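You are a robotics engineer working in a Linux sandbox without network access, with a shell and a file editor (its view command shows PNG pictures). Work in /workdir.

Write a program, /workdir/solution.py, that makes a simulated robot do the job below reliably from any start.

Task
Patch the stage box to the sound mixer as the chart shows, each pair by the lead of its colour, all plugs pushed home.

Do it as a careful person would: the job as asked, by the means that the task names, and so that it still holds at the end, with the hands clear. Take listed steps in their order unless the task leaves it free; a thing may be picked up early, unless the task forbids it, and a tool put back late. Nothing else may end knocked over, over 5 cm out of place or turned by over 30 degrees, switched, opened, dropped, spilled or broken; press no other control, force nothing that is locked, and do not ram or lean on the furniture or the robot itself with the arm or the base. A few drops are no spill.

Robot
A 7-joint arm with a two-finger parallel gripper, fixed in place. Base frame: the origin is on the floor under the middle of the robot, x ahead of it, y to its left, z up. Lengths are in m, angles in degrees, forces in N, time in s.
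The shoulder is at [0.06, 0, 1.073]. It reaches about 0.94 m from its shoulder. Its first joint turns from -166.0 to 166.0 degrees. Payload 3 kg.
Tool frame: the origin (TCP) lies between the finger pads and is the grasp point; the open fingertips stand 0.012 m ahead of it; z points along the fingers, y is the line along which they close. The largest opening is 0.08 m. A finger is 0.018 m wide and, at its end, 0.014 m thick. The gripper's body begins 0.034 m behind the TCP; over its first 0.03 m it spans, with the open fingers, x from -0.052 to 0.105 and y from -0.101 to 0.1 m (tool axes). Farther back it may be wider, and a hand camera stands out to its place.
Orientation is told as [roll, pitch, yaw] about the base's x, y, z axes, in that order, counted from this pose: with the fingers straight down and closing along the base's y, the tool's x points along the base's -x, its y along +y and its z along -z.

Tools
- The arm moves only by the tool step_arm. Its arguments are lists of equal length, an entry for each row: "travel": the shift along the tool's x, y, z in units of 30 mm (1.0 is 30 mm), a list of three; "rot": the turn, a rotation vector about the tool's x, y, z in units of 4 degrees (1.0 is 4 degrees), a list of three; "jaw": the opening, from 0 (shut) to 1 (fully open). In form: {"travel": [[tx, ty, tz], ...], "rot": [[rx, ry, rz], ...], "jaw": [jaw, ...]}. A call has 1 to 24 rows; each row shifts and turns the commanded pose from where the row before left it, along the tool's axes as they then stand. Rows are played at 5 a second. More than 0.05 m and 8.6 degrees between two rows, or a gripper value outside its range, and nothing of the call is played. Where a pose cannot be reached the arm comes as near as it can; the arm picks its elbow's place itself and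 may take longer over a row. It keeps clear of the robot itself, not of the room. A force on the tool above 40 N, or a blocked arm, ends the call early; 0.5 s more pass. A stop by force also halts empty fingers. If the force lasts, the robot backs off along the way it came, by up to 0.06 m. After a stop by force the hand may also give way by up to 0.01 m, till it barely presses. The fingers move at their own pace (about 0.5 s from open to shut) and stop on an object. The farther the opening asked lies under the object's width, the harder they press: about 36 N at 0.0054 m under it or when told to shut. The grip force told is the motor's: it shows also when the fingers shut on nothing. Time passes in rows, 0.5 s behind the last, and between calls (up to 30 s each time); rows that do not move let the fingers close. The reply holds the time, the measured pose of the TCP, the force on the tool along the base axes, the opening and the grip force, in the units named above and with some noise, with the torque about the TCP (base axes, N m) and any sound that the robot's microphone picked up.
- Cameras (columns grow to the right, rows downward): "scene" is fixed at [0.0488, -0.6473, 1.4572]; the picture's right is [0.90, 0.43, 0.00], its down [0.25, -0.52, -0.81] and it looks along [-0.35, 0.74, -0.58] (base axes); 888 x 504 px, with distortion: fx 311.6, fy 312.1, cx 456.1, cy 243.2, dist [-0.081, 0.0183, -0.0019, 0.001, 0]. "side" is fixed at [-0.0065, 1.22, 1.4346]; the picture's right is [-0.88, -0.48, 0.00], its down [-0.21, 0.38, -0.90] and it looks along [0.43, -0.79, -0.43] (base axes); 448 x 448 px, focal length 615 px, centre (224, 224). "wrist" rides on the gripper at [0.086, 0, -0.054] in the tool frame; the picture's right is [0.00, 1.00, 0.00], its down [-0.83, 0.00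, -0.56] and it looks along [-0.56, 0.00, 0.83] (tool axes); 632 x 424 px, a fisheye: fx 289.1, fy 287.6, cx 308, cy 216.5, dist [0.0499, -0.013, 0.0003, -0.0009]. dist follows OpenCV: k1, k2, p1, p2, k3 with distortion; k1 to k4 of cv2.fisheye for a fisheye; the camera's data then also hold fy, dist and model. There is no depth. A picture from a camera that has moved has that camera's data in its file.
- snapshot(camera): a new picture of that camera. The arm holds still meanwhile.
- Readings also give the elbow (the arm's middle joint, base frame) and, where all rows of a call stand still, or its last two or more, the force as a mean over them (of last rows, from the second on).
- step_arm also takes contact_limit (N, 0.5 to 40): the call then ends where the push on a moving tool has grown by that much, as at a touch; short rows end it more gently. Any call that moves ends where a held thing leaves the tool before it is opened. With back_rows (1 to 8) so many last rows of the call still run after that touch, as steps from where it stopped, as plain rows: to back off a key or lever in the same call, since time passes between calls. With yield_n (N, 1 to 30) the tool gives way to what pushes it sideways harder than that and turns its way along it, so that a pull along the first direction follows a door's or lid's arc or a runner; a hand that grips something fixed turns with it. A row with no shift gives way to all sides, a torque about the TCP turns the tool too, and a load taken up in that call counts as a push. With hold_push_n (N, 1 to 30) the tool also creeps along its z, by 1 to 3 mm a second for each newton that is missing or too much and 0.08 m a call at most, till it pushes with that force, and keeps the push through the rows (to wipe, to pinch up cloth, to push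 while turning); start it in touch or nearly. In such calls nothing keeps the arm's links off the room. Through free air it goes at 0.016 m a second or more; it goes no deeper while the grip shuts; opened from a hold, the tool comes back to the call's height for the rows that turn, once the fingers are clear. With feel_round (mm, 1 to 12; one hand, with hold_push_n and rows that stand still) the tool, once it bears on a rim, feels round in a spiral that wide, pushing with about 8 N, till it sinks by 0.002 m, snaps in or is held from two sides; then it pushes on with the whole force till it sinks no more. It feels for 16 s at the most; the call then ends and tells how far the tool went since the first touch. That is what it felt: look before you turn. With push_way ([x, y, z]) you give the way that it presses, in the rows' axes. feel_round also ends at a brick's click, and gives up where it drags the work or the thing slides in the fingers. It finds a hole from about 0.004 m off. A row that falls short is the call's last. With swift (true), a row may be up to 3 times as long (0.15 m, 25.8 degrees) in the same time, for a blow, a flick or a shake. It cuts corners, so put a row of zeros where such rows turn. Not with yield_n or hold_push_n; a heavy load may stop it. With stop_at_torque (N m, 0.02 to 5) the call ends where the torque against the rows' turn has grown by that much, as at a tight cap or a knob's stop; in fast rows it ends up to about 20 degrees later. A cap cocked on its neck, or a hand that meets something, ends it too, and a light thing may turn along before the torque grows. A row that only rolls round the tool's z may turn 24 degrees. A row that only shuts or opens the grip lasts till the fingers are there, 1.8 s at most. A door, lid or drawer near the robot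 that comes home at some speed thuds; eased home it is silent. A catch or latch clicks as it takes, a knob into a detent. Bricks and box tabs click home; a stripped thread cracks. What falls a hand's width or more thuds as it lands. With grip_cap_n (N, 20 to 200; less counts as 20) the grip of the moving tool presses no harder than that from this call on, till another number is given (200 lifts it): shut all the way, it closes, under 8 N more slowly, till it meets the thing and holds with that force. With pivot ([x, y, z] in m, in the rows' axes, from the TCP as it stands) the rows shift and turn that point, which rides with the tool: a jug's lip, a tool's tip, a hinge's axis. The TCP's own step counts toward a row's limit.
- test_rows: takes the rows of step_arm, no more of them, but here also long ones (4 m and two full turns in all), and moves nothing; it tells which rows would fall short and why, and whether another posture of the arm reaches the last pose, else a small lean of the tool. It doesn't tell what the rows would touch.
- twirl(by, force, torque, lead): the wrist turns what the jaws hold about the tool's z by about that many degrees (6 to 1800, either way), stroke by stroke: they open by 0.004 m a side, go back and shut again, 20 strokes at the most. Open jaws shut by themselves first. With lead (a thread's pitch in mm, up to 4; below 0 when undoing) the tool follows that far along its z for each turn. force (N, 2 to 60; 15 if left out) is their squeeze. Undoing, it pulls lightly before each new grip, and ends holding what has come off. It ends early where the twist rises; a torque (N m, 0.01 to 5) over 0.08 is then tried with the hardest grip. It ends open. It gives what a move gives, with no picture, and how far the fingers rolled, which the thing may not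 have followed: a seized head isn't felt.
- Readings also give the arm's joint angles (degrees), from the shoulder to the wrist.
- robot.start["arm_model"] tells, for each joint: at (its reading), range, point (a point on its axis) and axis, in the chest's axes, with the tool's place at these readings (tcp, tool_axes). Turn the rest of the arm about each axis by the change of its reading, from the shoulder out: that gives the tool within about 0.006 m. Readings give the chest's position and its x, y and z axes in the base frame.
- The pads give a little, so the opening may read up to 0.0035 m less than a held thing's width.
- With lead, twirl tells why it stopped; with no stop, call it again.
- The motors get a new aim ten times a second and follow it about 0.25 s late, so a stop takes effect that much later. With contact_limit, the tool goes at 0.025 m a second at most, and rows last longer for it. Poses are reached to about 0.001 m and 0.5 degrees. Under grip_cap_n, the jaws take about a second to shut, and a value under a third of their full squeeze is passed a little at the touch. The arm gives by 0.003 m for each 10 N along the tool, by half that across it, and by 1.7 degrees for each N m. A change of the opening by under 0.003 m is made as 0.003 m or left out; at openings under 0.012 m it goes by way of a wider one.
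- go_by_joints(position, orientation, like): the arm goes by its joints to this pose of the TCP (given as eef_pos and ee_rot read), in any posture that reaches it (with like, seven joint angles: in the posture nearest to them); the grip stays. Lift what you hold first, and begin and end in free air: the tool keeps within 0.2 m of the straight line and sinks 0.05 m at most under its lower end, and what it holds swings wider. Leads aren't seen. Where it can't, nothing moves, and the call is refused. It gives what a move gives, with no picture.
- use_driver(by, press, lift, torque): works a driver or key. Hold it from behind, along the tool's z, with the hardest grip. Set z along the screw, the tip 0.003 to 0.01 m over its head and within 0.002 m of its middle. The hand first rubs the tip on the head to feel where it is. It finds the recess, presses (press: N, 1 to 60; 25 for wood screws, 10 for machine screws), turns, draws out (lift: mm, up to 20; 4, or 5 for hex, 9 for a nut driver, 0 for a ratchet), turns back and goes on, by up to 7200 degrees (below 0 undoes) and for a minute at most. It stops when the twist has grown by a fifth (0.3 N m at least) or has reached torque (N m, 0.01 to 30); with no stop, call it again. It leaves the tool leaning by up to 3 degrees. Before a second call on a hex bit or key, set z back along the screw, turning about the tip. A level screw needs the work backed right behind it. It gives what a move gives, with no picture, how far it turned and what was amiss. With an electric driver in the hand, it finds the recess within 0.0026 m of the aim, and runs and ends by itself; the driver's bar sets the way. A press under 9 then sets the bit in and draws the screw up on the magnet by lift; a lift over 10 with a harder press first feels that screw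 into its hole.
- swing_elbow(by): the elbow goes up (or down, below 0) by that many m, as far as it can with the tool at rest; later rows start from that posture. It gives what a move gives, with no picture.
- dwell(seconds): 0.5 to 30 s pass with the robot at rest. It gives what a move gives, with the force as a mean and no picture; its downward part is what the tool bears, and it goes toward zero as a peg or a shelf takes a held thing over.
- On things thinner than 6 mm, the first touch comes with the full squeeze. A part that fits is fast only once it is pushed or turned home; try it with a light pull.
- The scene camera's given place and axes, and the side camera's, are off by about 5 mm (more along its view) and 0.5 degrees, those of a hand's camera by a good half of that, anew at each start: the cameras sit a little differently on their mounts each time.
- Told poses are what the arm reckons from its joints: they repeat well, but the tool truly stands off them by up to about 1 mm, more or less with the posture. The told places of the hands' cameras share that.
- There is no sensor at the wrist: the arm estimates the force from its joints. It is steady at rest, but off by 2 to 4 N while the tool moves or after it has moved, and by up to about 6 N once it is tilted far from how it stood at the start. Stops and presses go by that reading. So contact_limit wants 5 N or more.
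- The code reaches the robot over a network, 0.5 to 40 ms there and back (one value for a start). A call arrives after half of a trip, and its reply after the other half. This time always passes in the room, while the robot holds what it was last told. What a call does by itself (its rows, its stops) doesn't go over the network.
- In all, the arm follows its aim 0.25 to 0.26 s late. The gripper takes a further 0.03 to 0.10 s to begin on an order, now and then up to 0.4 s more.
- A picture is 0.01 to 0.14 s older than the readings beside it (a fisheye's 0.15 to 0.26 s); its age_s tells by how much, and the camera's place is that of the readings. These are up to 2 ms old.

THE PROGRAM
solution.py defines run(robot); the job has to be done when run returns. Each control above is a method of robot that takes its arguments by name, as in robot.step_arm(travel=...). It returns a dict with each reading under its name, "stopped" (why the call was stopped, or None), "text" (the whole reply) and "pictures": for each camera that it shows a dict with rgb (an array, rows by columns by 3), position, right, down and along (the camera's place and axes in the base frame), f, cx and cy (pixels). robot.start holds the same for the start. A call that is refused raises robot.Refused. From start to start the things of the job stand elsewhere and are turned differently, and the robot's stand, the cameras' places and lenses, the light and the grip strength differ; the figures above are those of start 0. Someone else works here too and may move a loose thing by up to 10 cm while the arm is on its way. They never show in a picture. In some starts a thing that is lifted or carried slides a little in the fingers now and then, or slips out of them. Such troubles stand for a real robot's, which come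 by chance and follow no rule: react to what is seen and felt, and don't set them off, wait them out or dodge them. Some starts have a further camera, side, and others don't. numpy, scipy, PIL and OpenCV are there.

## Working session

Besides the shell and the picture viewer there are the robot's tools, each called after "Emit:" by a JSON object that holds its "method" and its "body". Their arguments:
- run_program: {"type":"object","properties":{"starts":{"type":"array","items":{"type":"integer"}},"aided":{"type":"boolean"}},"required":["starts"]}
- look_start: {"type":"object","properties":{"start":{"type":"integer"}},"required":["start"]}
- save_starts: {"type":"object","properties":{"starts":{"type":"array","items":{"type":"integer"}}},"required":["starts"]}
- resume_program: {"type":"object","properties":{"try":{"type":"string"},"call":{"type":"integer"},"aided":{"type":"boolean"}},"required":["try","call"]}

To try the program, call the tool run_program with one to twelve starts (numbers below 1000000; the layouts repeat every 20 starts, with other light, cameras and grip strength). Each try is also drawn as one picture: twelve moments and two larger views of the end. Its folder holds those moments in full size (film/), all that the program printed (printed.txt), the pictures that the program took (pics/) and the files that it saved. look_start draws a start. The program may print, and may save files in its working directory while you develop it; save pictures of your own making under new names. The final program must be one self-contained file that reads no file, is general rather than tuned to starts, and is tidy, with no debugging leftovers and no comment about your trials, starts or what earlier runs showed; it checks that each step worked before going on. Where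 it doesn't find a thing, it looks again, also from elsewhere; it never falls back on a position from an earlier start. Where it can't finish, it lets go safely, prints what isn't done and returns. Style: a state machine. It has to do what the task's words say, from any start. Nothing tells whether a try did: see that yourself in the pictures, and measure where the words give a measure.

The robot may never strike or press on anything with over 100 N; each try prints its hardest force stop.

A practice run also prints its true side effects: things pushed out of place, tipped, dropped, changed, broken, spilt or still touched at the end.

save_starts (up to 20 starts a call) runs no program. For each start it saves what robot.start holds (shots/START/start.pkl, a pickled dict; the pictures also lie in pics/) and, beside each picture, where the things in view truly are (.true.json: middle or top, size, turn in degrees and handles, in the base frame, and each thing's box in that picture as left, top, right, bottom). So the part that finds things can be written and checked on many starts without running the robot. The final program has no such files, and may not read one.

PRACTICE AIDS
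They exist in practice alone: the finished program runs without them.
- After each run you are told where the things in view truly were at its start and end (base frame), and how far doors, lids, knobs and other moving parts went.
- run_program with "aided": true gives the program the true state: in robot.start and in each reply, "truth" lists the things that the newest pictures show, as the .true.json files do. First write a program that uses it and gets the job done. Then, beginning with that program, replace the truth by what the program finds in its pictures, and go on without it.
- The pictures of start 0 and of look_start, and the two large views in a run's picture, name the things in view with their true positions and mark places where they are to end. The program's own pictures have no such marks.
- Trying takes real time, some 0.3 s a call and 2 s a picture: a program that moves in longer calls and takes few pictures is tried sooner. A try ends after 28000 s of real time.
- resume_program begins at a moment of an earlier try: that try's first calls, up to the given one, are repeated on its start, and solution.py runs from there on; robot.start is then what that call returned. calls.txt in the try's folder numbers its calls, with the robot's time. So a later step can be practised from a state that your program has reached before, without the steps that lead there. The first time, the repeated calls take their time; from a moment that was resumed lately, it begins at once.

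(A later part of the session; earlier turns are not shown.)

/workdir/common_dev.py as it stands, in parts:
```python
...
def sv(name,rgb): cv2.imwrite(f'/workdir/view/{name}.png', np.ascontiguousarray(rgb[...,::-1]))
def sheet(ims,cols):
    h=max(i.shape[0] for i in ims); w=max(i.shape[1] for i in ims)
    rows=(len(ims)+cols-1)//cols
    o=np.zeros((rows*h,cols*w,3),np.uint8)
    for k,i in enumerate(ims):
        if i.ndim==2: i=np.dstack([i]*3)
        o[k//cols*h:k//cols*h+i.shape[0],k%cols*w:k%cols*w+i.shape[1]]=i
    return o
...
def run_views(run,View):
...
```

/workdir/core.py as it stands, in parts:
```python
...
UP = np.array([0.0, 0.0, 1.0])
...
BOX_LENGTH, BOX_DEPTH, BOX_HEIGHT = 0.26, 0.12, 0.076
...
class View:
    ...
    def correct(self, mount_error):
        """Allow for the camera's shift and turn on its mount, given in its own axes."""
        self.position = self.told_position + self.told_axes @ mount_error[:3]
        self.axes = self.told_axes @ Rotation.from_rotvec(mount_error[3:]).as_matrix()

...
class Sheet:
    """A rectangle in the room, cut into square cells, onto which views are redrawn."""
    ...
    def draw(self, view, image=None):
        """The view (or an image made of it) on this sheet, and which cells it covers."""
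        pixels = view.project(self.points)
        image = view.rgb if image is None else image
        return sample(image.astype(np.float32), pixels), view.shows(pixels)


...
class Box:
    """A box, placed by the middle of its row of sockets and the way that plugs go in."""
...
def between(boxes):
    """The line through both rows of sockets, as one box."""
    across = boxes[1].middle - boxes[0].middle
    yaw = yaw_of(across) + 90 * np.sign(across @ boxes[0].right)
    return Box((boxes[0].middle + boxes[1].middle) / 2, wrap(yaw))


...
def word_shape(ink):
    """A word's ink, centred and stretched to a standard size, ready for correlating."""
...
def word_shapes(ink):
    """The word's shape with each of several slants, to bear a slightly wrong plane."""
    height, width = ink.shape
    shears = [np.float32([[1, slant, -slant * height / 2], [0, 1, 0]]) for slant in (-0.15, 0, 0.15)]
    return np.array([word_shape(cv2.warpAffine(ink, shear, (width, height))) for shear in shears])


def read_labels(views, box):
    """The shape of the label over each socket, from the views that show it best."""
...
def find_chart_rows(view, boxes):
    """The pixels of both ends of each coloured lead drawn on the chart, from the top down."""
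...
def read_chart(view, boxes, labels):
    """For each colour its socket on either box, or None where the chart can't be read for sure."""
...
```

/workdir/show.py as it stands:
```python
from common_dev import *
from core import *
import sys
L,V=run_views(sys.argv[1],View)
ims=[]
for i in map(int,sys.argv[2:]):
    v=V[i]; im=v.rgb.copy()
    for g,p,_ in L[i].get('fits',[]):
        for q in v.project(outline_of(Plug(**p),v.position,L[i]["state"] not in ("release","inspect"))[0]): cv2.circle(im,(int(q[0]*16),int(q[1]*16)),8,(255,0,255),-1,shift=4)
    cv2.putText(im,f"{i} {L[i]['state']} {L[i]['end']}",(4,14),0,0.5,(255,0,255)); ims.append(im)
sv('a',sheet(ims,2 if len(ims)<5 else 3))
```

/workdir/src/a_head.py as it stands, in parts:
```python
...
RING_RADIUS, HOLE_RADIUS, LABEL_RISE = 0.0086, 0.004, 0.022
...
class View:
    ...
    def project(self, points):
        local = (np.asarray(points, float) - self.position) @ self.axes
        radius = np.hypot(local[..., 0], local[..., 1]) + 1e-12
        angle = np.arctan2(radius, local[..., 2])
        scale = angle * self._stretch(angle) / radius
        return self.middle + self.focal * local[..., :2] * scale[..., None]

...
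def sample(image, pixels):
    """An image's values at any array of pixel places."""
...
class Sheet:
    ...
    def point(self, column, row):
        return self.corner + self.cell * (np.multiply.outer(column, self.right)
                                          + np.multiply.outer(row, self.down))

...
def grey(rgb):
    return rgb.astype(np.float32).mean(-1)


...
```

```bash
cd /workdir && cat src/g_job.py
```

```text
# --------------------------------------------------------------------------
# The job, as a state machine: each state does one step and returns the next
# --------------------------------------------------------------------------

class Job:
    def __init__(self, robot):
        self.arm = Arm(robot)
        self.table = None
        self.views = []           # of the boxes, while they are surveyed
        self.glimpse = None
        self.end = None           # the end that is being worked on: (colour, box number)
        self.grasp = None
        self.held = None          # the plug in the fingers, in the tool frame
        self.hole = None          # where the hole of its socket was seen
        self.proud = None         # a plug that is in its socket, but not home
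        self.tries = Counter()
        self.finished = False

    def run(self):
        state = self.look_round
        while state is not None:
            try:
                state = state()
            except self.arm.robot.Refused as refusal:
                print("The robot refused a call:", refusal)
                state = self.wind_up if self.spent("refusals", 3) else self.let_go

    def spent(self, what, limit):
        """Count one more try at something, and tell whether that is one too many."""
        self.tries[what] += 1
        return self.tries[what] > limit

    # ---- moves that several states use

    def travel(self, pose, opening=None):
        """Take the empty hand to a pose, over everything that is on the table."""
        floor = (self.table.height if self.table else USUAL_TABLE_HEIGHT) + TRAVEL_HEIGHT
        if self.arm.position[2] < floor - 0.005:
            self.arm.move(self.arm.within_reach(self.arm.pose.at_height(floor)), step=0.025)
        if opening is not None:
            self.arm.asked_opening = opening
        if pose.position[2] >= floor:
            return self.arm.move(pose, step=0.045, turn=8)
        return (self.arm.move(self.arm.within_reach(pose.at_height(floor)), step=0.045, turn=8)
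                or self.arm.move(pose, step=0.025))

    def look_from(self, box, across, out, height, turn=0.0, lean=0.0):
        """A view from a place given in a box's own axes."""
        position = box.middle + across * box.right - out * box.inward + (height - SOCKET_HEIGHT) * UP
        self.travel(self.arm.within_reach(Pose(position, box.yaw + turn, lean)), FULL_OPENING)
        self.arm.wait()
        return self.arm.look()

    def in_room(self, plug):
        """A plug given in the tool frame, in the base frame."""
        return Plug(plug.colour, self.arm.position + self.arm.axes @ plug.centre, self.arm.axes @ plug.axis, plug.score)

    def in_hand(self, plug):
        """A plug given in the base frame, in the tool frame."""
        return Plug(plug.colour, (plug.centre - self.arm.position) @ self.arm.axes, plug.axis @ self.arm.axes, plug.score)

    def holding_barrel(self):
        return abs(self.arm.opening - 0.0125) < 0.0025

    # ---- states: the boxes and the chart

    def look_round(self):
        """Look for the blue stage box, turning farther aside each time."""
        turns = (0, -45, 45, -90, 90, -20, 20, -135, 135)
        if self.spent("looks round", len(turns)):
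            return self.wind_up
        ahead = yaw_of(np.array(self.arm.robot.start["eef_pos"]) - self.arm.shoulder)
        yaw = float(np.clip(ahead + turns[self.tries["looks round"] - 1], -150, 150))
        position = self.arm.shoulder + 0.5 * heading(yaw)
        for _ in range(2):
            self.arm.move(Pose(np.array([*position[:2], USUAL_TABLE_HEIGHT + 0.33]), yaw, 5), step=0.045, turn=8)
            self.glimpse = glimpse_stage_box(self.arm.look(), self.arm.shoulder)
            if self.glimpse is None:
                return self.look_round
            yaw = yaw_of(self.glimpse.middle - self.arm.shoulder)
            position = self.arm.shoulder + heading(yaw) * np.clip(
                flat_distance(self.glimpse.middle, self.arm.shoulder) - 0.15, 0.35, 0.62)
        return self.survey_boxes

    def survey_boxes(self):
        """Measure both rows of sockets, and with them the camera's error on its mount."""
        self.views = [self.look_from(self.glimpse, 0, 0.13, 0.18, lean=30)]
        stage = find_row(self.views[0], self.glimpse)
        if stage is None:
            return self.look_round
        for side in (1, -1):
            guess = Box(stage.middle + side * 1.2 * BOX_LENGTH * stage.right, stage.yaw)
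            self.views.append(self.look_from(guess, 0, 0.12, 0.16, lean=30))
            mixer = find_row(self.views[-1], guess)
            if mixer is not None:
                break
        else:
            return self.look_round
        from_above = []
        for box in (mixer, stage):
            for side in (1, -1):
                self.views.append(self.look_from(box, 0.03 * side, 0.06, 0.13, turn=32 * side, lean=20))
            from_above.insert(0, self.look_from(box, 0, 0.1, 0.2, lean=-15))
        boxes = [stage, mixer]
        for search in (0.009, 0.005, 0.003):
            boxes, self.arm.mount_error, miss = calibrate(self.views + from_above, boxes, self.arm.mount_error, search)
        if miss > 0.7:
            self.arm.mount_error = np.zeros(6)
            return self.look_round
        self.table = Table(self.arm, boxes, [top_marks(view, box) for view, box in zip(from_above, boxes)])
        return self.study_chart

    def study_chart(self):
        """Read the chart against the labels on the boxes, from one place after another."""
        labels = [read_labels(self.views, box) for box in self.table.boxes]
        places = [(0, 0.0, 0.24, 0, 48), (0.06, -0.02, 0.27, 0, 44), (-0.06, -0.02, 0.27, 0, 44),
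                  (0, 0.04, 0.22, 0, 52), (0.15, 0.0, 0.25, 0, 48), (-0.15, 0.0, 0.25, 0, 48)]
        for place in places:
            chart = read_chart(self.look_from(self.table.front, *place), self.table.boxes, labels)
            if chart is not None:
                self.table.sockets = {(colour, box): pair[box] for colour, pair in chart.items() for box in (0, 1)}
                return self.scan
        return self.look_round

    # ---- states: which plug is next

    def pending(self):
        """The ends that are still to be plugged in, in the order of their turns.

        The cords bow out toward the table's edge, so the two leads nearest to it are made fast first.
        The rest go from the gap between the boxes outward, which keeps the cords off the loose plugs.
        """
        table = self.table

        def turn(end):
            partner = (end[0], 1 - end[1])
            from_gap = [flat_distance(table.socket(each), table.front.middle) for each in (end, partner)]
            fastens = end[0] in table.outer_leads and partner not in table.seated and from_gap[0] <= from_gap[1]
            return (self.tries["failed", end] // 2, table.outer_leads.index(end[0]) if fastens else 9, from_gap[0])

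        return sorted((end for end in table.sockets if end not in table.seated and self.tries["failed", end] < 8), key=turn)

    def scan(self):
        """Find the loose plugs, with more views as long as the next one is missing."""
        table = self.table
        if not self.pending():
            return self.inspect
        near = np.sign(table.front.local(self.arm.position)[0]) or 1.0
        places = [(0.2 * near, 0.1, 0), (-0.2 * near, 0.1, 0), (0, 0.1, 0), (0.36 * near, 0.06, 0),
                  (-0.36 * near, 0.06, 0), (-0.16, 0.14, 70), (0.16, 0.14, -70)]
        table.maps, sightings = [], []
        for across, out, turn in places:
            view = self.look_from(table.front, across, out, 0.2, turn, -15)
            table.track_boxes(view)
            middle = table.front.middle + across * table.front.right - 0.14 * table.front.inward
            table.maps.append(table.map(view, middle, 0.56, 0.42))
            for plug in (plug for colour in COLOURS for plug in table.maps[-1].find_plugs(colour)):
                plug.score *= 1 - 0.5 * max(flat_distance(plug.centre, view.position) - 0.1, 0)
                sightings.append(plug)
            self.assign(sightings, 0.62)
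            wanted = table.sockets if table.hull is None else self.pending()[:1]
            if len(table.maps) >= 2 and all(end in table.loose for end in wanted):
                break
        else:
            self.assign(sightings, 0.4)
        if table.hull is None and len(table.loose) > 2:
            table.note_first_places()
        return self.choose

    def assign(self, sightings, least_score):
        """Pair the plugs that were seen with the ends that still need one."""
        table = self.table
        table.loose = {}
        for colour in COLOURS:
            ends = [(colour, box) for box in (0, 1) if (colour, box) not in table.seated]
            plugs = distinct(plug for plug in sightings if plug.colour == colour and plug.score > least_score)
            ways = np.array([[flat_distance(plug.centre, table.socket(end)) ** 2 for end in ends]
                             for plug in plugs[:len(ends)]])
            if ways.size:
                table.loose.update((ends[e], plugs[p]) for p, e in zip(*linear_sum_assignment(ways)))

    def choose(self):
        """Settle on a plug, and on whether it can go straight to its socket or must be moved first."""
        table = self.table
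        for end in self.pending():
            if end not in table.loose:
                continue
            for other in table.shut_in_by(end):
                self.grasp = table.pinch(table.loose[other], table.seated, SPARE)
                if self.grasp is not None and not self.spent(("clearings", other), 3):
                    self.end = other
                    return self.move_aside
            self.end, plug = end, table.loose[end]
            side_grasp = table.side_grasp(plug, end, table.seated, SPARE)
            pinch = table.pinch(plug, table.seated, SPARE)
            if side_grasp is not None and (pinch is None or self.tries["picks", end] < 2):
                self.grasp = side_grasp
                return self.pick_up
            if pinch is not None:
                self.grasp = pinch
                return self.move_aside
        return self.inspect if self.spent("idle scans", 3) else self.scan

    def failed(self, state):
        """Count a failure against the end in hand, and go on with a state."""
        self.tries["failed", self.end] += 1
        return state

    # ---- states: taking a plug

    def close_up(self):
        """Hover over the chosen plug and measure it: (the plug, a map of its surroundings), or None."""
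        guess = self.grasp.plug
        if self.travel(self.grasp.pose.shifted(HOVER * UP), self.grasp.opening):
            return None
        view = self.arm.look()
        near = self.table.map(view, guess.centre, 0.2, 0.2)
        plugs = [plug for plug in near.find_plugs(guess.colour)
                 if plug.score > 0.35 and flat_distance(plug.centre, guess.centre) < 0.025 and plug.axis @ guess.axis > 0.8]
        if not plugs:
            return None
        plug = fit_plug(plugs[0], view, np.array([0.003, 0.003, 0.003, 6.0, 3.0]))
        if plug.centre[2] < plugs[0].centre[2] + 0.0015:
            plug = fit_plug(plugs[0], view, np.array([0.002, 0.002, 1e-5, 6.0, 0.01]))
        return plug, near

    def descend(self, pose):
        """Lower the open fingers, gently at the last.  Tells whether they got there."""
        self.arm.move(pose.shifted(0.02 * UP), step=0.015)
        stopped = self.arm.move(pose, step=0.0025, contact_limit=9)
        return not stopped or self.arm.position[2] - pose.position[2] < 0.002

    def pick_up(self):
        """Take the plug by its flanks, lift it and see how it sits in the fingers."""
        table, arm = self.table, self.arm
        self.tries["picks", self.end] += 1
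        found = self.close_up()
        grasp = found and table.side_grasp(found[0], self.end, table.seated)
        if not grasp:
            return self.failed(self.scan)
        plug, near = found
        pose = grasp.pose
        reach = np.arange(0.0105, grasp.opening / 2 + 0.016, 0.001)
        swept = pose.position + grid(np.linspace(-0.01, 0.01, 9), [*-reach, *reach]) @ [plug.axis, pose.axes[:, 1]]
        if (sample(near.clutter, near.sheet.cells(swept)) > 0.6).mean() > 0.02:
            pose = pose.at_height(max(pose.position[2], table.height + FINGERTIP + 2 * CORD_RADIUS - 0.0003))
        self.grasp, arm.asked_opening = Grasp(plug, pose, grasp.opening, grasp.room), grasp.opening
        if not self.descend(pose):
            return self.failed(self.let_go)
        centre = (plug.centre - arm.position) @ arm.axes * [1, 0, 1]
        self.held = Plug(plug.colour, centre, unit(plug.axis @ arm.axes * [1, 0, 1]))
        arm.grip(0.0, grip_cap_n=200)
        if not self.holding_barrel():
            return self.failed(self.let_go)
        stopped = arm.move(arm.within_reach(pose.at_height(table.height + CARRY_HEIGHT)), step=0.015)
        return self.failed(self.put_back) if stopped or not self.measure_held(arm.look()) else self.carry

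    def measure_held(self, view):
        """Fit the plug in the fingers anew.  Tells whether it is there and sits well enough to be plugged in."""
        if not self.holding_barrel():
            return False
        guess = self.in_room(self.held)
        plug = fit_plug(guess, view, np.array([0.003, 0.0007, 0.0015, 1.0, 3.0]))
        self.held = self.in_hand(plug)
        return plug.score > 0.4

    def move_aside(self):
        """Pinch the plug by the ends of its barrel and lay it where it can be taken by its flanks."""
        table, arm = self.table, self.arm
        found = self.close_up()
        grasp = found and table.pinch(found[0], table.seated)
        if not grasp:
            return self.failed(self.scan)
        plug = grasp.plug

        def held(laid):
            turn = laid.yaw - plug.yaw
            offset = Rotation.from_euler("z", turn, degrees=True).apply(grasp.pose.position - plug.centre)
            return Pose(laid.centre + offset, grasp.pose.yaw + turn, grasp.pose.lean)

        place = table.free_place(self.end, plug, held)
        if place is None:
            return self.failed(self.scan)
        if not self.descend(grasp.pose):
            return self.failed(self.let_go)
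        arm.grip(0.0, grip_cap_n=20)
        high = table.height + 0.06
        if not 0.026 < arm.opening < 0.034 or arm.move(grasp.pose.at_height(high), place.at_height(high),
                                                       place.shifted(0.015 * UP), step=0.012, turn=4):
            return self.failed(self.let_go)
        arm.move(place.shifted(0.001 * UP), step=0.003, contact_limit=7)
        self.tries["picks", self.end] = 0
        return self.failed(self.let_go) if self.spent(("moves", self.end), 2) else self.let_go

    # ---- states: plugging in

    def entry_pose(self, socket, gap):
        """The hand's pose with the held plug in line with a socket and its tip `gap` before it."""
        axis, box = self.held.axis, self.table.boxes[self.end[1]]
        pose = Pose(socket - gap * box.inward, box.yaw - np.degrees(np.arcsin(axis[1])),
                    np.degrees(np.arctan2(axis[2], -axis[0])))
        return pose.shifted(-pose.axes @ self.held.point(PIN_END))

    def carry(self):
        """Bring the plug before its socket."""
        pose = self.entry_pose(self.table.socket(self.end), 0.027)
        if (self.arm.move(pose.at_height(self.table.height + CARRY_HEIGHT), step=0.02, turn=6)
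                or self.arm.move(pose, step=0.005, contact_limit=12)):
            return self.failed(self.put_back)
        return self.aim

    def aim(self):
        """Measure the pin and the socket's ring in one picture, and put the tip before the hole."""
        arm, box = self.arm, self.table.boxes[self.end[1]]
        view = arm.look()
        if not self.measure_held(view):
            return self.failed(self.put_back)
        plug, socket = self.in_room(self.held), self.table.socket(self.end)
        hidden = np.maximum(view.fingers, view.cover([plug.solid(BOOT_END, BARREL_HALF, BARREL_RADIUS),
                                                      plug.solid(BARREL_HALF, PIN_END, PIN_RADIUS)]))
        pixel = locate_ring(view, box, socket, 0.005, hidden)
        self.hole = socket if pixel is None else view.hit(pixel, socket, box.inward)
        arm.move(self.entry_pose(self.hole, 0.008), step=0.008)
        arm.move(self.entry_pose(self.hole, 0.003))
        return self.insert

    def depth(self):
        """How far the held plug's tip is in its socket."""
        return (self.in_room(self.held).point(PIN_END) - self.hole) @ self.table.boxes[self.end[1]].inward

    def insert(self):
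        """Enter the hole gently, feeling for it if need be, and push the plug in."""
        arm, inward = self.arm, self.table.boxes[self.end[1]].inward
        arm.heard = ""
        arm.shift((0.01 - self.depth()) * inward, step=0.001, contact_limit=10)
        if self.depth() < 0.005:
            arm.wait(3, hold_push_n=10, feel_round=4, push_way=(inward @ arm.axes).tolist())
        if self.depth() < 0.005:
            arm.shift(-0.03 * inward, step=0.005)
            return self.failed(self.put_back) if self.spent(("aims", self.end), 1) else self.aim
        arm.shift((HOME_DEPTH - 0.008 - self.depth()) * inward, step=0.002, contact_limit=15)
        self.push_home(HOME_DEPTH + 0.001 - self.depth())
        return self.release

    def push_home(self, way):
        """Push on by small steps and stop just after the snap, lest the box be shoved along."""
        arm, inward = self.arm, self.table.boxes[self.end[1]].inward
        start = arm.position
        for _ in range(20):
            snapped = "snap" in arm.heard
            if (arm.shift(0.0012 * inward) or snapped or (arm.position - start) @ inward > way
                    or -inward @ arm.reading["wrist_force"] > 32):
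                break

    def gap(self, end, view):
        """How far a plug in its socket is from home, or None if it isn't seen there."""
        home = self.table.seated_plug(end)
        plug = fit_plug(Plug(end[0], home.point(-0.004), home.axis), view,
                        np.array([0.003, 0.0007, 0.0005, 1.0, 0.5]), pin=False)
        return float((home.centre - plug.centre) @ home.axis) if plug.score > 0.6 else None

    def release(self):
        """Open the fingers, rise and see whether the plug is home."""
        arm, table, end = self.arm, self.table, self.end
        arm.grip(0.022)
        self.held = None
        above = Pose(table.seated_plug(end).point(-0.01) + 0.065 * UP, table.boxes[end[1]].yaw, table.lean_for(end))
        arm.move(arm.pose.shifted(0.025 * UP), arm.within_reach(above), step=0.015)
        self.proud = self.gap(end, arm.look())
        if "snap" not in arm.heard:
            if self.proud is None:
                return self.failed(self.scan)
            if not self.spent(("presses", end), 1 if self.proud < 0.0015 else 3):
                return self.press
        table.seated.add(end)
        return self.scan

    def press(self):
        """Push a plug home by the back of its barrel, with the fingers nearly shut round its boot."""
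        arm, table = self.arm, self.table
        home, lead_in = table.seated_plug(self.end), 0.004
        behind = home.point(-self.proud - BARREL_HALF - lead_in - FINGER_HALF_WIDTH)
        pose = Pose(behind + (FINGERTIP - 0.007) * UP, home.yaw, table.lean_for(self.end))
        if arm.position[2] > pose.position[2] + 0.07 or flat_distance(arm.position, behind) > 0.05:
            self.travel(pose.shifted(0.05 * UP), 0.022)
        if self.descend(pose):
            arm.grip(0.0095)
            arm.heard = ""
            arm.shift((lead_in - 0.001) * home.axis)
            self.push_home(max(self.proud, 0) + 0.005)
            arm.shift(-0.008 * home.axis, step=0.004)
        return self.release

    def inspect(self):
        """Look at every socket once more, as one lead may have tugged at another."""
        table = self.table
        self.finished = len(table.seated) == len(table.sockets)
        for number, box in enumerate(table.boxes):
            table.track_boxes(self.look_from(box, 0, 0.1, 0.2, lean=-15))
            for half in (-1, 1):
                view = self.look_from(table.boxes[number], 0.06 * half, 0.025, TRAVEL_HEIGHT, lean=4)
                for end in [end for end in table.seated if end[1] == number and (table.sockets[end] - 2.5) * half > 0]:
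                    self.gap(end, view)
        return self.wind_up

    # ---- states: when a step has failed, and the end

    def put_back(self):
        """Lay a held plug on the table."""
        arm = self.arm
        if arm.opening > 0.004 and self.held is not None:
            pose = self.grasp.pose
            if not arm.move(arm.pose.at_height(self.table.height + CARRY_HEIGHT),
                            pose.at_height(self.table.height + CARRY_HEIGHT), pose.shifted(0.02 * UP), step=0.02):
                arm.move(pose.shifted(0.003 * UP), step=0.003, contact_limit=7)
        return self.let_go

    def let_go(self):
        """Open the fingers a little and draw them up."""
        arm = self.arm
        arm.grip(max(arm.opening + 0.012, 0.026) if arm.asked_opening == 0 else arm.asked_opening)
        arm.move(arm.within_reach(arm.pose.shifted(0.04 * UP)), step=0.012)
        self.held = None
        return self.scan if self.table is not None and self.table.sockets else self.look_round

    def wind_up(self):
        """Take the hand clear, and tell what isn't done."""
        if self.table is not None:
            front = self.table.front
            self.travel(Pose(front.middle - 0.16 * front.inward + 0.22 * UP, front.yaw), FULL_OPENING)
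        if self.table is None or not self.table.sockets:
            print("Not done: no lead is plugged in, as the boxes or the chart could not be made out.")
        elif self.finished:
            print("All leads are plugged in as the chart shows.")
        else:
            for colour, box in sorted(set(self.table.sockets) - self.table.seated):
                print(f"Not done: the {colour} lead is not home in the {('stage box', 'mixer')[box]}.")
        return None


def run(robot):
    Job(robot).run()
```

```bash
cd /workdir && head -30 runs/010_start2/trace.txt; echo ......; grep -v '^  pic' runs/010_start4/trace.txt | head -20; echo .....; cut -c1-260 runs/010_start0/trace.txt | grep -v '^  pic' | head -150
```

```text
look_round None call0 t0
  pic 1
  pic 2
survey_boxes None call4 t4
  pic 3
  pic 4
  pic 5
  pic 6
  pic 7
  pic 8
  pic 9
  pic 10
   [Box(middle=array([0.3958, 0.62  , 0.7808]), yaw=np.float64(46.33052601359573)), Box(middle=array([0.6209, 0.4186, 0.7808]), yaw=np.float64(44.70751665421791))] [1.1, -1.0, -2.4] [0.051  0.1298 0.0165]
study_chart None call36 t34
  pic 11
  pic 12
  call43 t44 {} F[-0.2, -0.2, -0.9] op0.0799 rot[-0.2, -44.5, 48.4] heard=None stop=None SHORT
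  pic 13
  pic 14
  pic 15
  pic 16
   {}
look_round None call54 t54
  pic 17
look_round None call56 t58
  pic 18
  pic 19
survey_boxes None call60 t64
  pic 20
  pic 21
......
look_round None call0 t0
survey_boxes None call4 t4
   [Box(middle=array([0.3601, 0.6633, 0.7806]), yaw=np.float64(40.7045100180512)), Box(middle=array([0.5676, 0.4369, 0.7806]), yaw=np.float64(43.385661589212155))] [2.2, 2.6, 4.0] [-0.0986  0.0849  0.1035]
study_chart None call36 t35
   {}
look_round None call54 t52
survey_boxes None call58 t58
   [Box(middle=array([0.3605, 0.6632, 0.7812]), yaw=np.float64(40.63721513767175)), Box(middle=array([0.5679, 0.4368, 0.7812]), yaw=np.float64(43.24005507221191))] [1.9, 3.4, 3.6] [-0.0623  0.1204  0.2032]
study_chart None call89 t88
   {}
look_round None call107 t107
look_round None call109 t110
look_round None call111 t115
  call112 t120 {} F[1.2, -0.8, 0.2] op0.0801 rot[-0.2, -4.9, 42.1] heard=None stop=None SHORT
look_round None call113 t120
survey_boxes None call117 t124
   [Box(middle=array([0.3597, 0.6632, 0.7801]), yaw=np.float64(40.7234055951791)), Box(middle=array([0.5673, 0.4371, 0.7801]), yaw=np.float64(43.37825120592596))] [2.1, 2.1, 4.0] [-0.2106  0.108   0.1022]
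study_chart None call149 t155
   {}
look_round None call167 t173
.....
look_round None call0 t0
survey_boxes None call4 t4
   [Box(middle=array([0.6453, 0.3323, 0.7812]), yaw=np.float64(5.412962443258362)), Box(middle=array([0.6398, 0.0207, 0.7812]), yaw=np.float64(0.9271188635772396))] [-1.6, -0.7, 0.8] [ 0.092  -0.061   0.1152]
study_chart None call36 t34
   {}
look_round None call54 t55
survey_boxes None call58 t60
   [Box(middle=array([0.6449, 0.3325, 0.7802]), yaw=np.float64(5.370816367432366)), Box(middle=array([0.6396, 0.0214, 0.7802]), yaw=np.float64(0.8834238370666007))] [-1.1, -1.1, 1.1] [ 0.0618 -0.103   0.1378]
study_chart None call89 t88
   {('red', 0): 0, ('red', 1): 1, ('yellow', 0): 1, ('yellow', 1): 0, ('green', 0): 2, ('green', 1): 3, ('blue', 0): 3, ('blue', 1): 4, ('white', 0): 4, ('white', 1): 2, ('orange', 0): 5, ('orange', 1): 5}
scan  call104 t102
   r1:0.96(214,107,-93) r0:0.94(-347,101,88) o0:1.00(-297,194,91) o1:0.99(199,59,-29) y0:1.00(-209,215,87) y1:0.97(352,224,-89) g0:0.93(-375,30,86) g1:0.88(186,24,-84) b0:1.00(-185,165,89) b1:0.96(374,176,-85) w0:0.98(-194,43,90) w1:0.95(366,77,-92)
choose  call110 t110
pick_up ('yellow', 1) call110 t110
  fit yellow d[-0.7, 0.4, -0.8] yaw3.0 slope-0.7 z0.7464 s0.95
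  fit yellow d[-1.7, 0.3, -0.0] yaw3.0 slope-0.0 z0.7472 s0.94
  call116 t120 {'grip_cap_n': 200} F[3.1, -0.2, 1.6] op0.0124 rot[0.2, -4.0, -91.9] heard=None stop=None 
  fit yellow d[-0.6, 0.4, 0.1] yaw-0.1 slope-0.7 z0.8299 s0.96
carry ('yellow', 1) call118 t121
aim ('yellow', 1) call120 t128
  fit yellow d[0.2, -0.2, 0.2] yaw0.1 slope0.3 z0.7806 s0.93
  held [-1.3, 0.2, 9.5] [-0.997   0.0001  0.0771] hole [0.0, -0.0, 0.3]
insert ('yellow', 1) call123 t131
  call125 t136 {'contact_limit': 15} F[-8.0, 0.9, 2.4] op0.0124 rot[0.0, -4.4, 1.0] heard=None stop=None 
  push from 21.3 way 11.7: 1.1/8 2.4/8 4.2/7 4.7/8 5.6/8 8.0/7* 8.9/7 grip 36.2
release ('yellow', 1) call132 t141
  fit yellow d[1.1, -0.1, 0.2] yaw0.1 slope-0.2 z0.7803 s0.98
  gap ('yellow', 1) 2.9 heard=snap
scan  call135 t144
   r0:0.97(-348,102,89) r1:0.94(213,108,-94) o0:1.00(-297,193,91) o1:0.99(199,59,-30) y0:1.00(-293,216,69) g0:0.93(-375,30,86) g1:0.91(186,24,-85) b0:1.00(-185,164,88) b1:0.96(374,176,-86) w0:0.98(-194,42,90) w1:0.95(366,77,-91)
choose  call142 t152
pick_up ('blue', 0) call142 t152
  fit blue d[-1.8, -0.0, -0.1] yaw0.3 slope-1.0 z0.7471 s0.86
  fit blue d[-2.0, -0.0, -0.0] yaw0.3 slope-0.0 z0.7472 s0.86
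  call148 t162 {'grip_cap_n': 200} F[2.0, -0.1, 2.0] op0.0126 rot[0.1, -4.0, 89.2] heard=None stop=None 
  fit blue d[0.6, 0.6, -0.4] yaw0.3 slope-0.3 z0.8295 s0.97
carry ('blue', 0) call150 t164
aim ('blue', 0) call152 t170
  fit blue d[0.1, -0.5, 0.1] yaw0.2 slope-0.0 z0.7811 s0.91
  held [-1.8, 0.1, 10.4] [-0.9973  0.0079  0.0737] hole [-0.0, 0.2, -0.1]
insert ('blue', 0) call155 t172
  call157 t178 {'contact_limit': 15} F[-10.5, -2.8, -0.1] op0.0126 rot[0.1, -3.8, 4.9] heard=None stop=None 
  push from 20.7 way 12.3: 1.2/10 2.6/9 3.8/10 5.0/10 6.0/10 7.1/9 8.5/9* 9.8/9 grip 35.4
release ('blue', 0) call165 t184
  fit blue d[2.1, 0.3, 0.1] yaw-0.2 slope-0.2 z0.7802 s0.91
  gap ('blue', 0) 1.9 heard=snap
scan  call168 t187
   r1:0.98(213,107,-93) r0:0.97(-348,103,88) o0:1.00(-297,193,91) o1:0.99(201,58,-28) y0:1.00(-292,216,70) g0:0.93(-374,30,87) g1:0.90(186,24,-84) b1:0.93(349,178,-86) w0:0.97(-194,44,87) w1:0.95(366,77,-92)
choose  call175 t194
move_aside ('orange', 0) call175 t194
  call176 t198 {} F[2.5, -1.3, -0.6] op0.0439 rot[0.1, 0.7, -0.1] heard=None stop=None SHORT
  call177 t199 {} F[2.3, -0.7, -0.6] op0.0439 rot[0.1, 0.7, -0.6] heard=None stop=None SHORT
  fit orange d[-2.1, 0.7, 1.0] yaw-3.0 slope-1.2 z0.7482 s0.94
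  fit orange d[-2.0, 0.2, 0.0] yaw-2.2 slope-0.0 z0.7472 s0.94
  call179 t200 {} F[1.8, 0.0, -0.6] op0.0439 rot[0.1, 0.7, -0.6] heard=None stop=None SHORT
  call181 t205 {'contact_limit': 9} F[2.6, -2.3, 1.0] op0.0439 rot[0.4, 0.2, 1.5] heard=None stop=None SHORT
  call182 t207 {'grip_cap_n': 20} F[2.8, -2.1, 1.3] op0.0007 rot[0.4, 0.2, 1.1] heard=None stop=None 
let_go ('orange', 0) call182 t207
scan  call184 t210
  call185 t211 {} F[3.1, -1.1, -1.3] op0.0257 rot[0.0, 0.1, 1.1] heard=None stop=None SHORT
   r0:0.97(-348,102,88) r1:0.95(214,107,-91) o0:1.00(-297,193,91) o1:0.99(200,58,-28) y0:1.00(-292,216,69) g0:0.93(-375,30,86) g1:0.89(186,24,-85) b1:0.94(349,178,-87) w0:0.96(-194,45,91) w1:0.93(366,78,-92)
choose  call191 t217
move_aside ('orange', 0) call191 t217
  call192 t221 {} F[3.7, -0.3, -0.1] op0.0438 rot[-0.1, 0.3, 0.2] heard=None stop=None SHORT
  call193 t222 {} F[3.8, -1.0, 0.9] op0.0438 rot[-0.1, 0.3, 0.2] heard=None stop=None SHORT
  fit orange d[-1.0, -0.0, -0.2] yaw-1.0 slope-1.2 z0.7470 s0.94
  fit orange d[-1.0, 0.1, -0.0] yaw-0.7 slope-0.0 z0.7472 s0.94
  call195 t222 {} F[2.8, -0.9, 1.0] op0.0438 rot[-0.1, 0.3, 0.2] heard=None stop=None SHORT
  call197 t226 {'contact_limit': 9} F[1.4, -1.5, 1.7] op0.0438 rot[-0.1, 0.3, 0.6] heard=None stop=None SHORT
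  call198 t229 {'grip_cap_n': 20} F[1.4, -1.4, 1.7] op0.0 rot[-0.1, 0.3, 0.6] heard=None stop=None 
let_go ('orange', 0) call198 t229
scan  call200 t232
  track [[-0.0, 0.8], [-0.0, 0.8]]
   r0:0.97(-348,103,87) r1:0.95(214,107,-93) o0:1.00(-297,193,91) o1:0.99(199,59,-30) y0:0.99(-294,216,70) g0:0.94(-375,30,87) g1:0.89(186,24,-85) b1:0.97(349,178,-88) w0:0.98(-194,45,92) w1:0.92(366,77,-93)
choose  call206 t238
pick_up ('red', 1) call206 t238
  fit red d[-1.3, 0.4, -0.3] yaw3.8 slope-0.6 z0.7469 s0.93
  fit red d[-1.6, 0.3, -0.0] yaw3.8 slope-0.0 z0.7472 s0.94
  call212 t248 {'grip_cap_n': 200} F[1.4, -0.5, 2.3] op0.0126 rot[-0.1, -3.9, -92.1] heard=None stop=None 
  fit red d[0.1, 0.4, -0.1] yaw-0.0 slope-0.6 z0.8302 s0.96
carry ('red', 1) call214 t250
aim ('red', 1) call216 t256
  fit red d[-0.2, 0.1, 0.0] yaw-0.1 slope0.6 z0.7804 s0.96
  held [-1.4, 0.5, 10.3] [-0.9973 -0.0024  0.0739] hole [-0.0, 0.5, -0.9]
insert ('red', 1) call219 t259
  call221 t264 {'contact_limit': 15} F[3.2, 1.2, 0.6] op0.0126 rot[-0.1, -3.7, 0.8] heard=None stop=stopped in row 8: the force on the tool changed by as much as was asked; the commanded pose now lies on the row's line, as far along as the tool got 
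  push from 18.8 way 14.2: 0.0/-1 0.1/6 0.1/9 0.7/11 1.1/12 2.0/13 2.4/16 4.2/12 4.4/15 6.5/13 6.5/15 8.7/13 10.0/14 10.6/15 12.4/15* 13.0/16 grip 35.9
release ('red', 1) call237 t276
  fit red d[1.8, -0.2, 0.0] yaw-0.3 slope-0.2 z0.7802 s0.94
  gap ('red', 1) 2.2 heard=snap
scan  call240 t279
   r0:0.96(-339,106,107) o0:0.98(-306,195,82) o1:0.96(214,50,-59) y0:1.00(-293,215,69) g0:0.93(-375,30,86) g1:0.85(186,24,-85) b1:0.97(347,178,-88) w0:0.99(-194,43,89) w1:0.96(366,76,-94)
choose  call247 t286
move_aside ('white', 0) call247 t286
  fit white d[-2.2, 2.7, 0.5] yaw-0.3 slope-2.5 z0.7477 s0.88
  fit white d[-2.0, 2.0, -0.0] yaw1.3 slope-0.0 z0.7472 s0.88
  call253 t295 {'grip_cap_n': 20} F[2.0, -1.1, 1.2] op0.0291 rot[0.1, -18.1, -4.6] heard=None stop=None 
let_go ('white', 0) call255 t301
scan  call257 t304
   r0:0.97(-340,104,102) o0:0.97(-307,195,82) o1:0.97(215,50,-57) y0:1.00(-292,215,69) g0:0.94(-375,30,86) g1:0.89(186,25,-85) b1:0.94(346,178,-88) w0:0.97(-195,159,102) w1:0.93(355,76,-93)
choose  call264 t312
pick_up ('white', 0) call264 t312
  fit white d[-1.0, -0.3, 0.2] yaw1.7 slope-2.9 z0.7474 s0.97
  fit white d[-1.8, -0.3, -0.0] yaw1.8 slope-0.0 z0.7472 s0.96
  call270 t322 {'grip_cap_n': 200} F[2.5, -0.4, 2.6] op0.0126 rot[0.2, -4.1, 99.7] heard=None stop=None 
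  fit white d[1.2, 0.6, -0.1] yaw-0.0 slope-0.8 z0.8303 s0.89
carry ('white', 0) call272 t324
aim ('white', 0) call274 t331
  fit white d[-0.3, -0.4, 0.1] yaw0.5 slope0.5 z0.7812 s0.88
  held [-2.8, 0.2, 10.2] [-0.9973  0.0081  0.0728] hole [-0.0, 0.1, -0.1]
insert ('white', 0) call277 t333
  call279 t338 {'contact_limit': 15} F[-9.0, -1.4, 2.2] op0.0126 rot[0.0, -3.9, 5.1] heard=None stop=None 
  push from 21.7 way 11.3: 1.3/9 2.7/9 4.1/9 4.5/10 6.0/10 7.3/9* 8.5/10 grip 36.2
release ('white', 0) call286 t343
  fit white d[2.0, -0.2, 1.1] yaw0.0 slope0.5 z0.7813 s0.97
  gap ('white', 0) 2.0 heard=snap
scan  call289 t347
  track [[0.2, 0.3], [0.2, 0.7]]
   r0:0.97(-340,105,102) o1:0.98(215,51,-54) o0:0.97(-308,195,82) y0:1.00(-293,216,69) g0:0.93(-376,31,87) g1:0.88(186,25,-86) b1:0.93(347,178,-89) w1:0.92(349,73,-92)
choose  call296 t354
move_aside ('green', 1) call296 t354
  fit green d[-1.0, 2.9, 0.3] yaw1.8 slope-3.6 z0.7475 s0.85
  fit green d[-0.9, 2.7, 0.0] yaw0.4 slope-0.0 z0.7472 s0.83
  call302 t363 {'grip_cap_n': 20} F[-0.7, 0.8, 1.8] op0.0291 rot[-0.1, -23.9, 3.3] heard=None stop=None 
let_go ('green', 1) call304 t370
scan  call306 t372
   r0:0.97(-340,105,102) o1:0.99(215,49,-55) o0:0.97(-308,196,82) y0:1.00(-293,216,69) g0:0.95(-316,30,80) g1:0.94(232,143,-98) b1:0.94(347,177,-89) w1:0.92(349,73,-91)
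choose  call313 t380
pick_up ('white', 1) call313 t380
  fit white d[-1.5, -1.3, 0.9] yaw-4.3 slope-1.8 z0.7481 s0.97
  fit white d[-0.9, -1.3, -0.0] yaw-4.4 slope-0.0 z0.7472 s0.97
  call319 t391 {'grip_cap_n': 200} F[1.1, -0.1, 1.9] op0.0124 rot[0.2, -3.9, -94.4] heard=None stop=None 
  fit white d[1.0, 0.2, -0.8] yaw0.0 slope-0.3 z0.8294 s0.93
carry ('white', 1) call321 t392
aim ('white', 1) call323 t399
  fit white d[-0.8, 0.2, 0.1] yaw-0.2 slope1.1 z0.7800 s0.84
  held [-2.6, 0.3, 10.6] [-0.9986 -0.0025  0.0531] hole [0.0, -0.1, 0.3]
insert ('white', 1) call326 t401
  call328 t406 {'contact_limit': 15} F[-12.7, -3.2, 3.3] op0.0124 rot[-0.1, -2.6, 1.2] heard=None stop=None 
  push from 20.4 way 12.6: 0.8/16 2.8/13 4.0/12 5.3/12 6.5/12 7.6/11 8.8/10 10.2/10* 11.1/12 grip 36.0
release ('white', 1) call337 t413
  fit white d[2.7, 0.0, 1.2] yaw0.2 slope0.5 z0.7814 s0.98
  gap ('white', 1) 1.3 heard=snap
scan  call340 t416
   r0:0.97(-340,105,101) o1:0.98(216,48,-62) o0:0.97(-308,195,81) y0:0.99(-292,216,69) g0:0.95(-316,31,80) g1:0.90(231,144,-98) b1:0.94(349,177,-89)
choose  call347 t424
move_aside ('green', 0) call347 t424
  call348 t425 {} F[3.2, -2.4, 1.9] op0.044 rot[0.2, 4.7, -5.1] heard=None stop=None SHORT
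  call349 t426 {} F[3.8, -1.2, 0.9] op0.044 rot[0.2, 4.7, -5.6] heard=None stop=None SHORT
  fit green d[1.5, -1.7, -3.1] yaw0.9 slope-1.8 z0.7441 s0.89
```

```bash
cd /workdir && python show.py 010_start2 11 12 13 14 && cp view/a.png view/b.png && python show.py 010_start4 11 12 13 14 && cat t8.py | head -50; grep -n "" runs/010_start0/calls.txt | sed -n '175,183p' | cut -c1-300
```

```text
from common_dev import *
from core import *
CAL=pickle.load(open('cal.pkl','rb'))
ims=[]
for k in (0,1,3,9,14,19):
    L,V=survey_views(k,View); boxes,e=CAL[k]
    for v in V.values(): v.correct(e)
    f=find_chart_rows(V[3],boxes)
    front=between(boxes)
    sh=Sheet(front.middle + front.inward * (BOX_DEPTH + 0.08) + 0.1 * UP, front.right, -UP, 0.7, 0.4, 0.001)
    im=np.clip(sh.draw(V[3])[0],0,255).astype(np.uint8)
    if f:
        for c,en in f[1]:
            for p in en: cv2.circle(im,(int(p[0]),int(p[1])),2,(0,0,0),-1)
    else: print(k,'no rows')
    im=im[:,120:580]
    lab=[]
    for b in boxes:
        lb=read_labels(list(V.values()),b)
        lab.append(np.hstack([np.clip(128+l.reshape(24,80)*2000,0,255) for l in lb])[:,:460])
    ims.append(np.vstack([im[:330],np.dstack([np.vstack(lab)]*3).astype(np.uint8)]))
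sv('a',sheet(ims,3))
175:175 194.2 s snapshot
176:176 198.1 s step_arm
177:177 198.8 s step_arm
178:178 198.8 s snapshot
179:179 199.7 s step_arm
180:180 201.4 s step_arm
181:181 204.9 s step_arm
182:182 207.4 s step_arm
183:183 208.7 s step_arm
```

View /workdir/view/b.png

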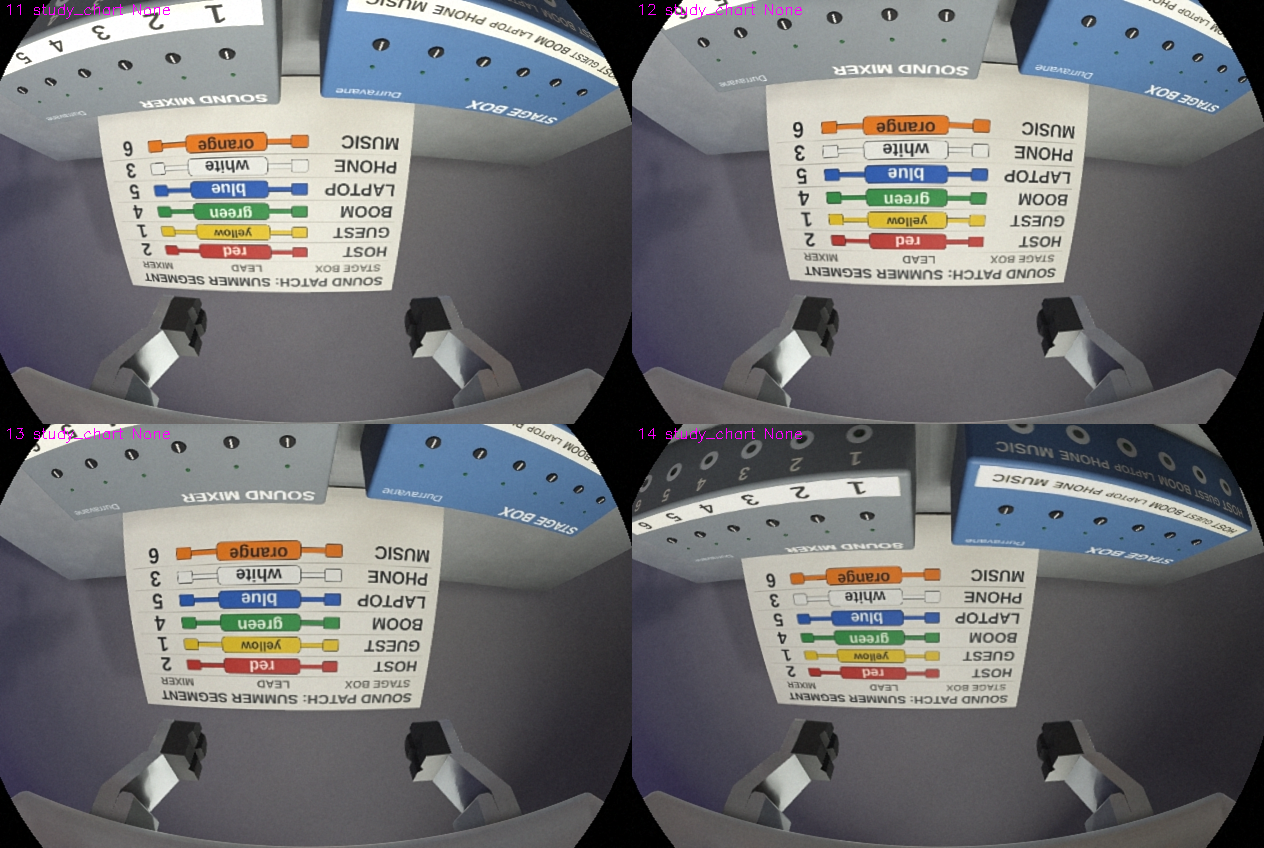

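```bash
cd /workdir && cat > t12.py <<'E'
from common_dev import *
from core import *
import core,sys
run=sys.argv[1]
L,V=run_views(run,View)
t=[l for l in L[1:] if 'table' in l][0]['table']; boxes=[Box(*b) for b in t['boxes']]
idx=[i for i in range(1,len(L)) if L[i]['state']=='study_chart'][:6]
mount=L[idx[0]]['mount']
sv_=[V[i] for i in range(1,idx[0]) if L[i]['state']=='survey_boxes']
for v in sv_: v.correct(mount)
labels=[read_labels([v for k,v in enumerate(sv_) if k not in (4,7)],b) for b in boxes]
ims=[]
front=between(boxes)
for i in idx:
    v=V[i]; f=find_chart_rows(v,boxes)
    sh=Sheet(front.middle + front.inward * (BOX_DEPTH + 0.08) + 0.1 * UP, front.right, -UP, 0.7, 0.4, 0.001)
    im=np.clip(sh.draw(v)[0],0,255).astype(np.uint8)
    if f:
        for c,en in f[1]:
            for p in en: cv2.circle(im,(int(p[0]),int(p[1])),2,(0,0,0),-1)
        print(i,[c for c,_ in f[1]], read_chart(v,boxes,labels))
    else: print(i,'no rows')
    ims.append(im[::1,100:600])
lab=[np.hstack([np.clip(128+l.reshape(24,80)*2000,0,255) for l in lb]) for lb in labels]
ims[-1]=np.dstack([np.vstack(lab)]*3).astype(np.uint8)
sv('a',sheet(ims,3))
E
python t12.py 010_start4; python t12.py 010_start0;  python t12.py 010_start2
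```

```text
11 ['red', 'yellow', 'green', 'blue', 'orange'] None
12 ['red', 'yellow', 'green', 'blue', 'orange'] None
13 ['red', 'yellow', 'green', 'blue', 'orange'] None
14 ['red', 'yellow', 'green', 'blue', 'orange'] None
15 ['red', 'yellow', 'green', 'blue', 'orange'] None
16 ['red', 'yellow', 'green', 'blue', 'orange'] None
11 ['red', 'yellow', 'green', 'blue', 'orange'] None
12 ['red', 'yellow', 'green', 'blue', 'orange'] None
13 ['red', 'yellow', 'green', 'blue', 'orange'] None
14 ['red', 'yellow', 'green', 'blue', 'orange'] None
15 ['red', 'yellow', 'green', 'blue', 'orange'] None
16 ['red', 'yellow', 'green', 'blue', 'orange'] None
11 ['red', 'yellow', 'green', 'blue', 'orange'] None
12 ['red', 'yellow', 'green', 'blue', 'orange'] None
13 ['red', 'yellow', 'green', 'blue', 'orange'] None
14 ['red', 'yellow', 'green', 'blue', 'orange'] None
15 ['red', 'yellow', 'green', 'blue', 'orange'] None
16 ['red', 'yellow', 'green', 'blue', 'orange'] None
```

View /workdir/view/a.png

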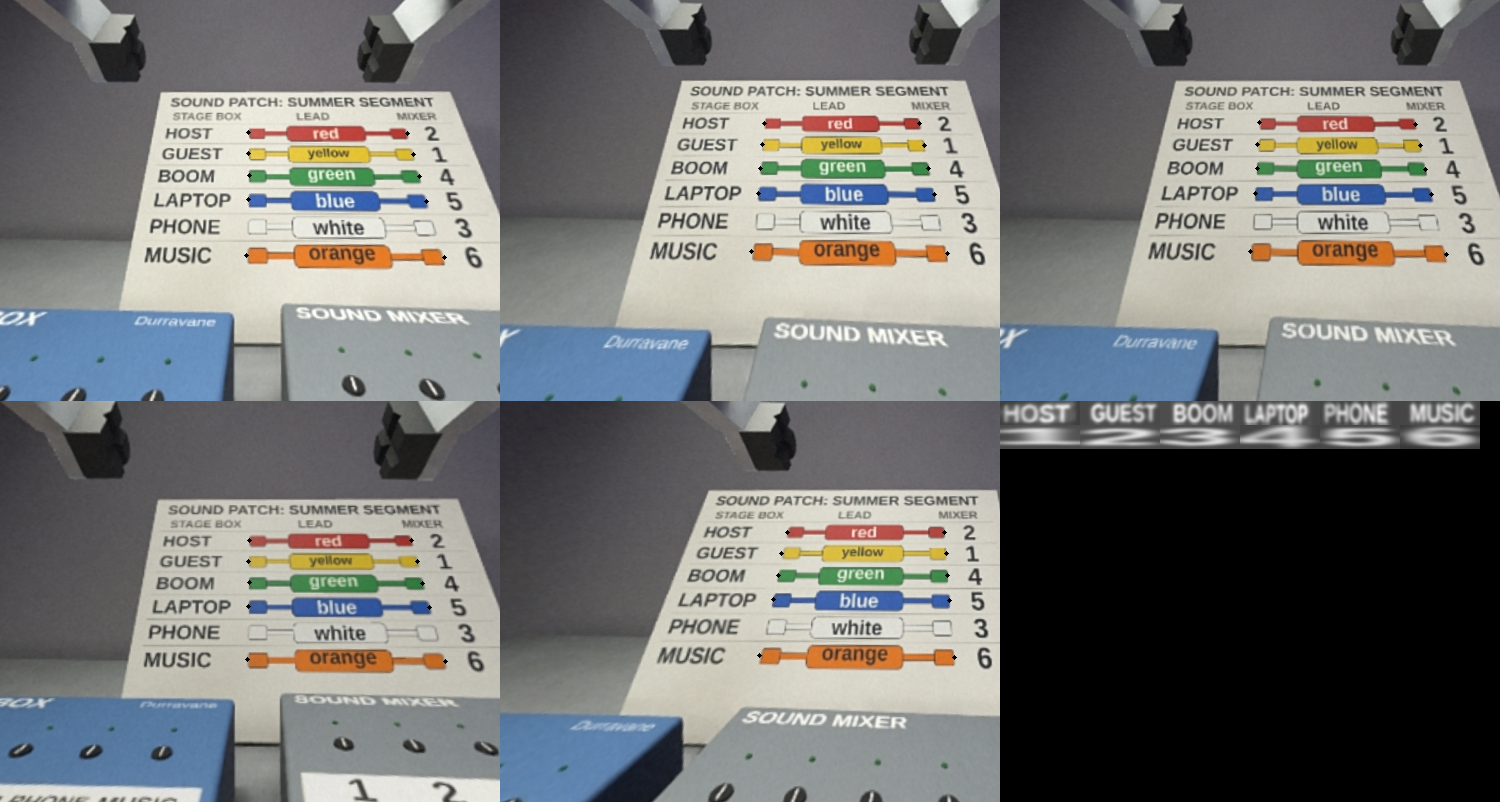

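```bash
cd /workdir && cat >> t12.py <<'E'
np.set_printoptions(precision=2,suppress=True)
v=V[idx[0]]; sheet_,rows=find_chart_rows(v,boxes); ends=np.concatenate([r[1] for r in rows])
ims=[]
for white_row in range(6):
    lines=[l for l in range(6) if l!=white_row]
    ideal=np.array([(s,l) for l in lines for s in (-1.,1.)]); mapping=cv2.findHomography(ideal,ends)[0]
    e=np.abs(cv2.perspectiveTransform(ideal[None], mapping)[0] - ends)[:, 1].max(); print(white_row,round(e,1),end='; ')
    if white_row!=4: continue
    for columns,names in zip((np.linspace(-2.15, -1.08, 130), np.linspace(1.1, 1.7, 72)), labels):
        lk=[];row=[];row2=[]
        for line in range(6):
            places = np.stack(np.meshgrid(columns, line + np.linspace(-0.42, 0.42, 40)), -1)
            cells = cv2.perspectiveTransform(places, mapping)
            image = sample(grey(v.rgb), v.project(sheet_.point(cells[..., 0], cells[..., 1])))
            ink = cv2.morphologyEx(image, cv2.MORPH_BLACKHAT, np.ones((25, 13)))
            lk.append((word_shapes(ink) @ names.T).max(0)); row.append(ink); row2.append(np.clip(128+word_shape(ink).reshape(24,80)*2000,0,255))
        print(); print(np.array(lk)); ims+= [np.hstack(row).astype(np.uint8),np.hstack(row2).astype(np.uint8),np.hstack([np.clip(128+l.reshape(24,80)*2000,0,255) for l in names]).astype(np.uint8)]
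for b in boxes:
    for vv in [vv for k,vv in enumerate(sv_) if k not in (4,7)]:
        ims.append(np.clip(Sheet(b.middle+LABEL_RISE*UP,b.right,-UP,0.24,0.017,0.0004).draw(vv,grey(vv.rgb))[0],0,255).astype(np.uint8))
sv('a',sheet(ims,1))
E
python t12.py 010_start2 | tail -15
```

```text
0 10.7; 1 14.0; 2 15.3; 3 17.6; 4 0.3; 
[[0.5  0.54 0.63 0.47 0.53 0.69]
 [0.53 0.6  0.46 0.47 0.46 0.54]
 [0.62 0.69 0.66 0.51 0.49 0.7 ]
 [0.56 0.44 0.39 0.71 0.48 0.44]
 [0.52 0.5  0.47 0.45 0.55 0.66]
 [0.66 0.71 0.64 0.41 0.55 0.95]]

[[0.82 0.92 0.75 0.54 0.47 0.55]
 [0.98 0.8  0.79 0.64 0.54 0.57]
 [0.64 0.46 0.57 0.99 0.56 0.69]
 [0.56 0.47 0.69 0.55 0.99 0.88]
 [0.8  0.77 0.99 0.58 0.7  0.65]
 [0.5  0.46 0.56 0.62 0.9  0.95]]
5 10.7; 
```

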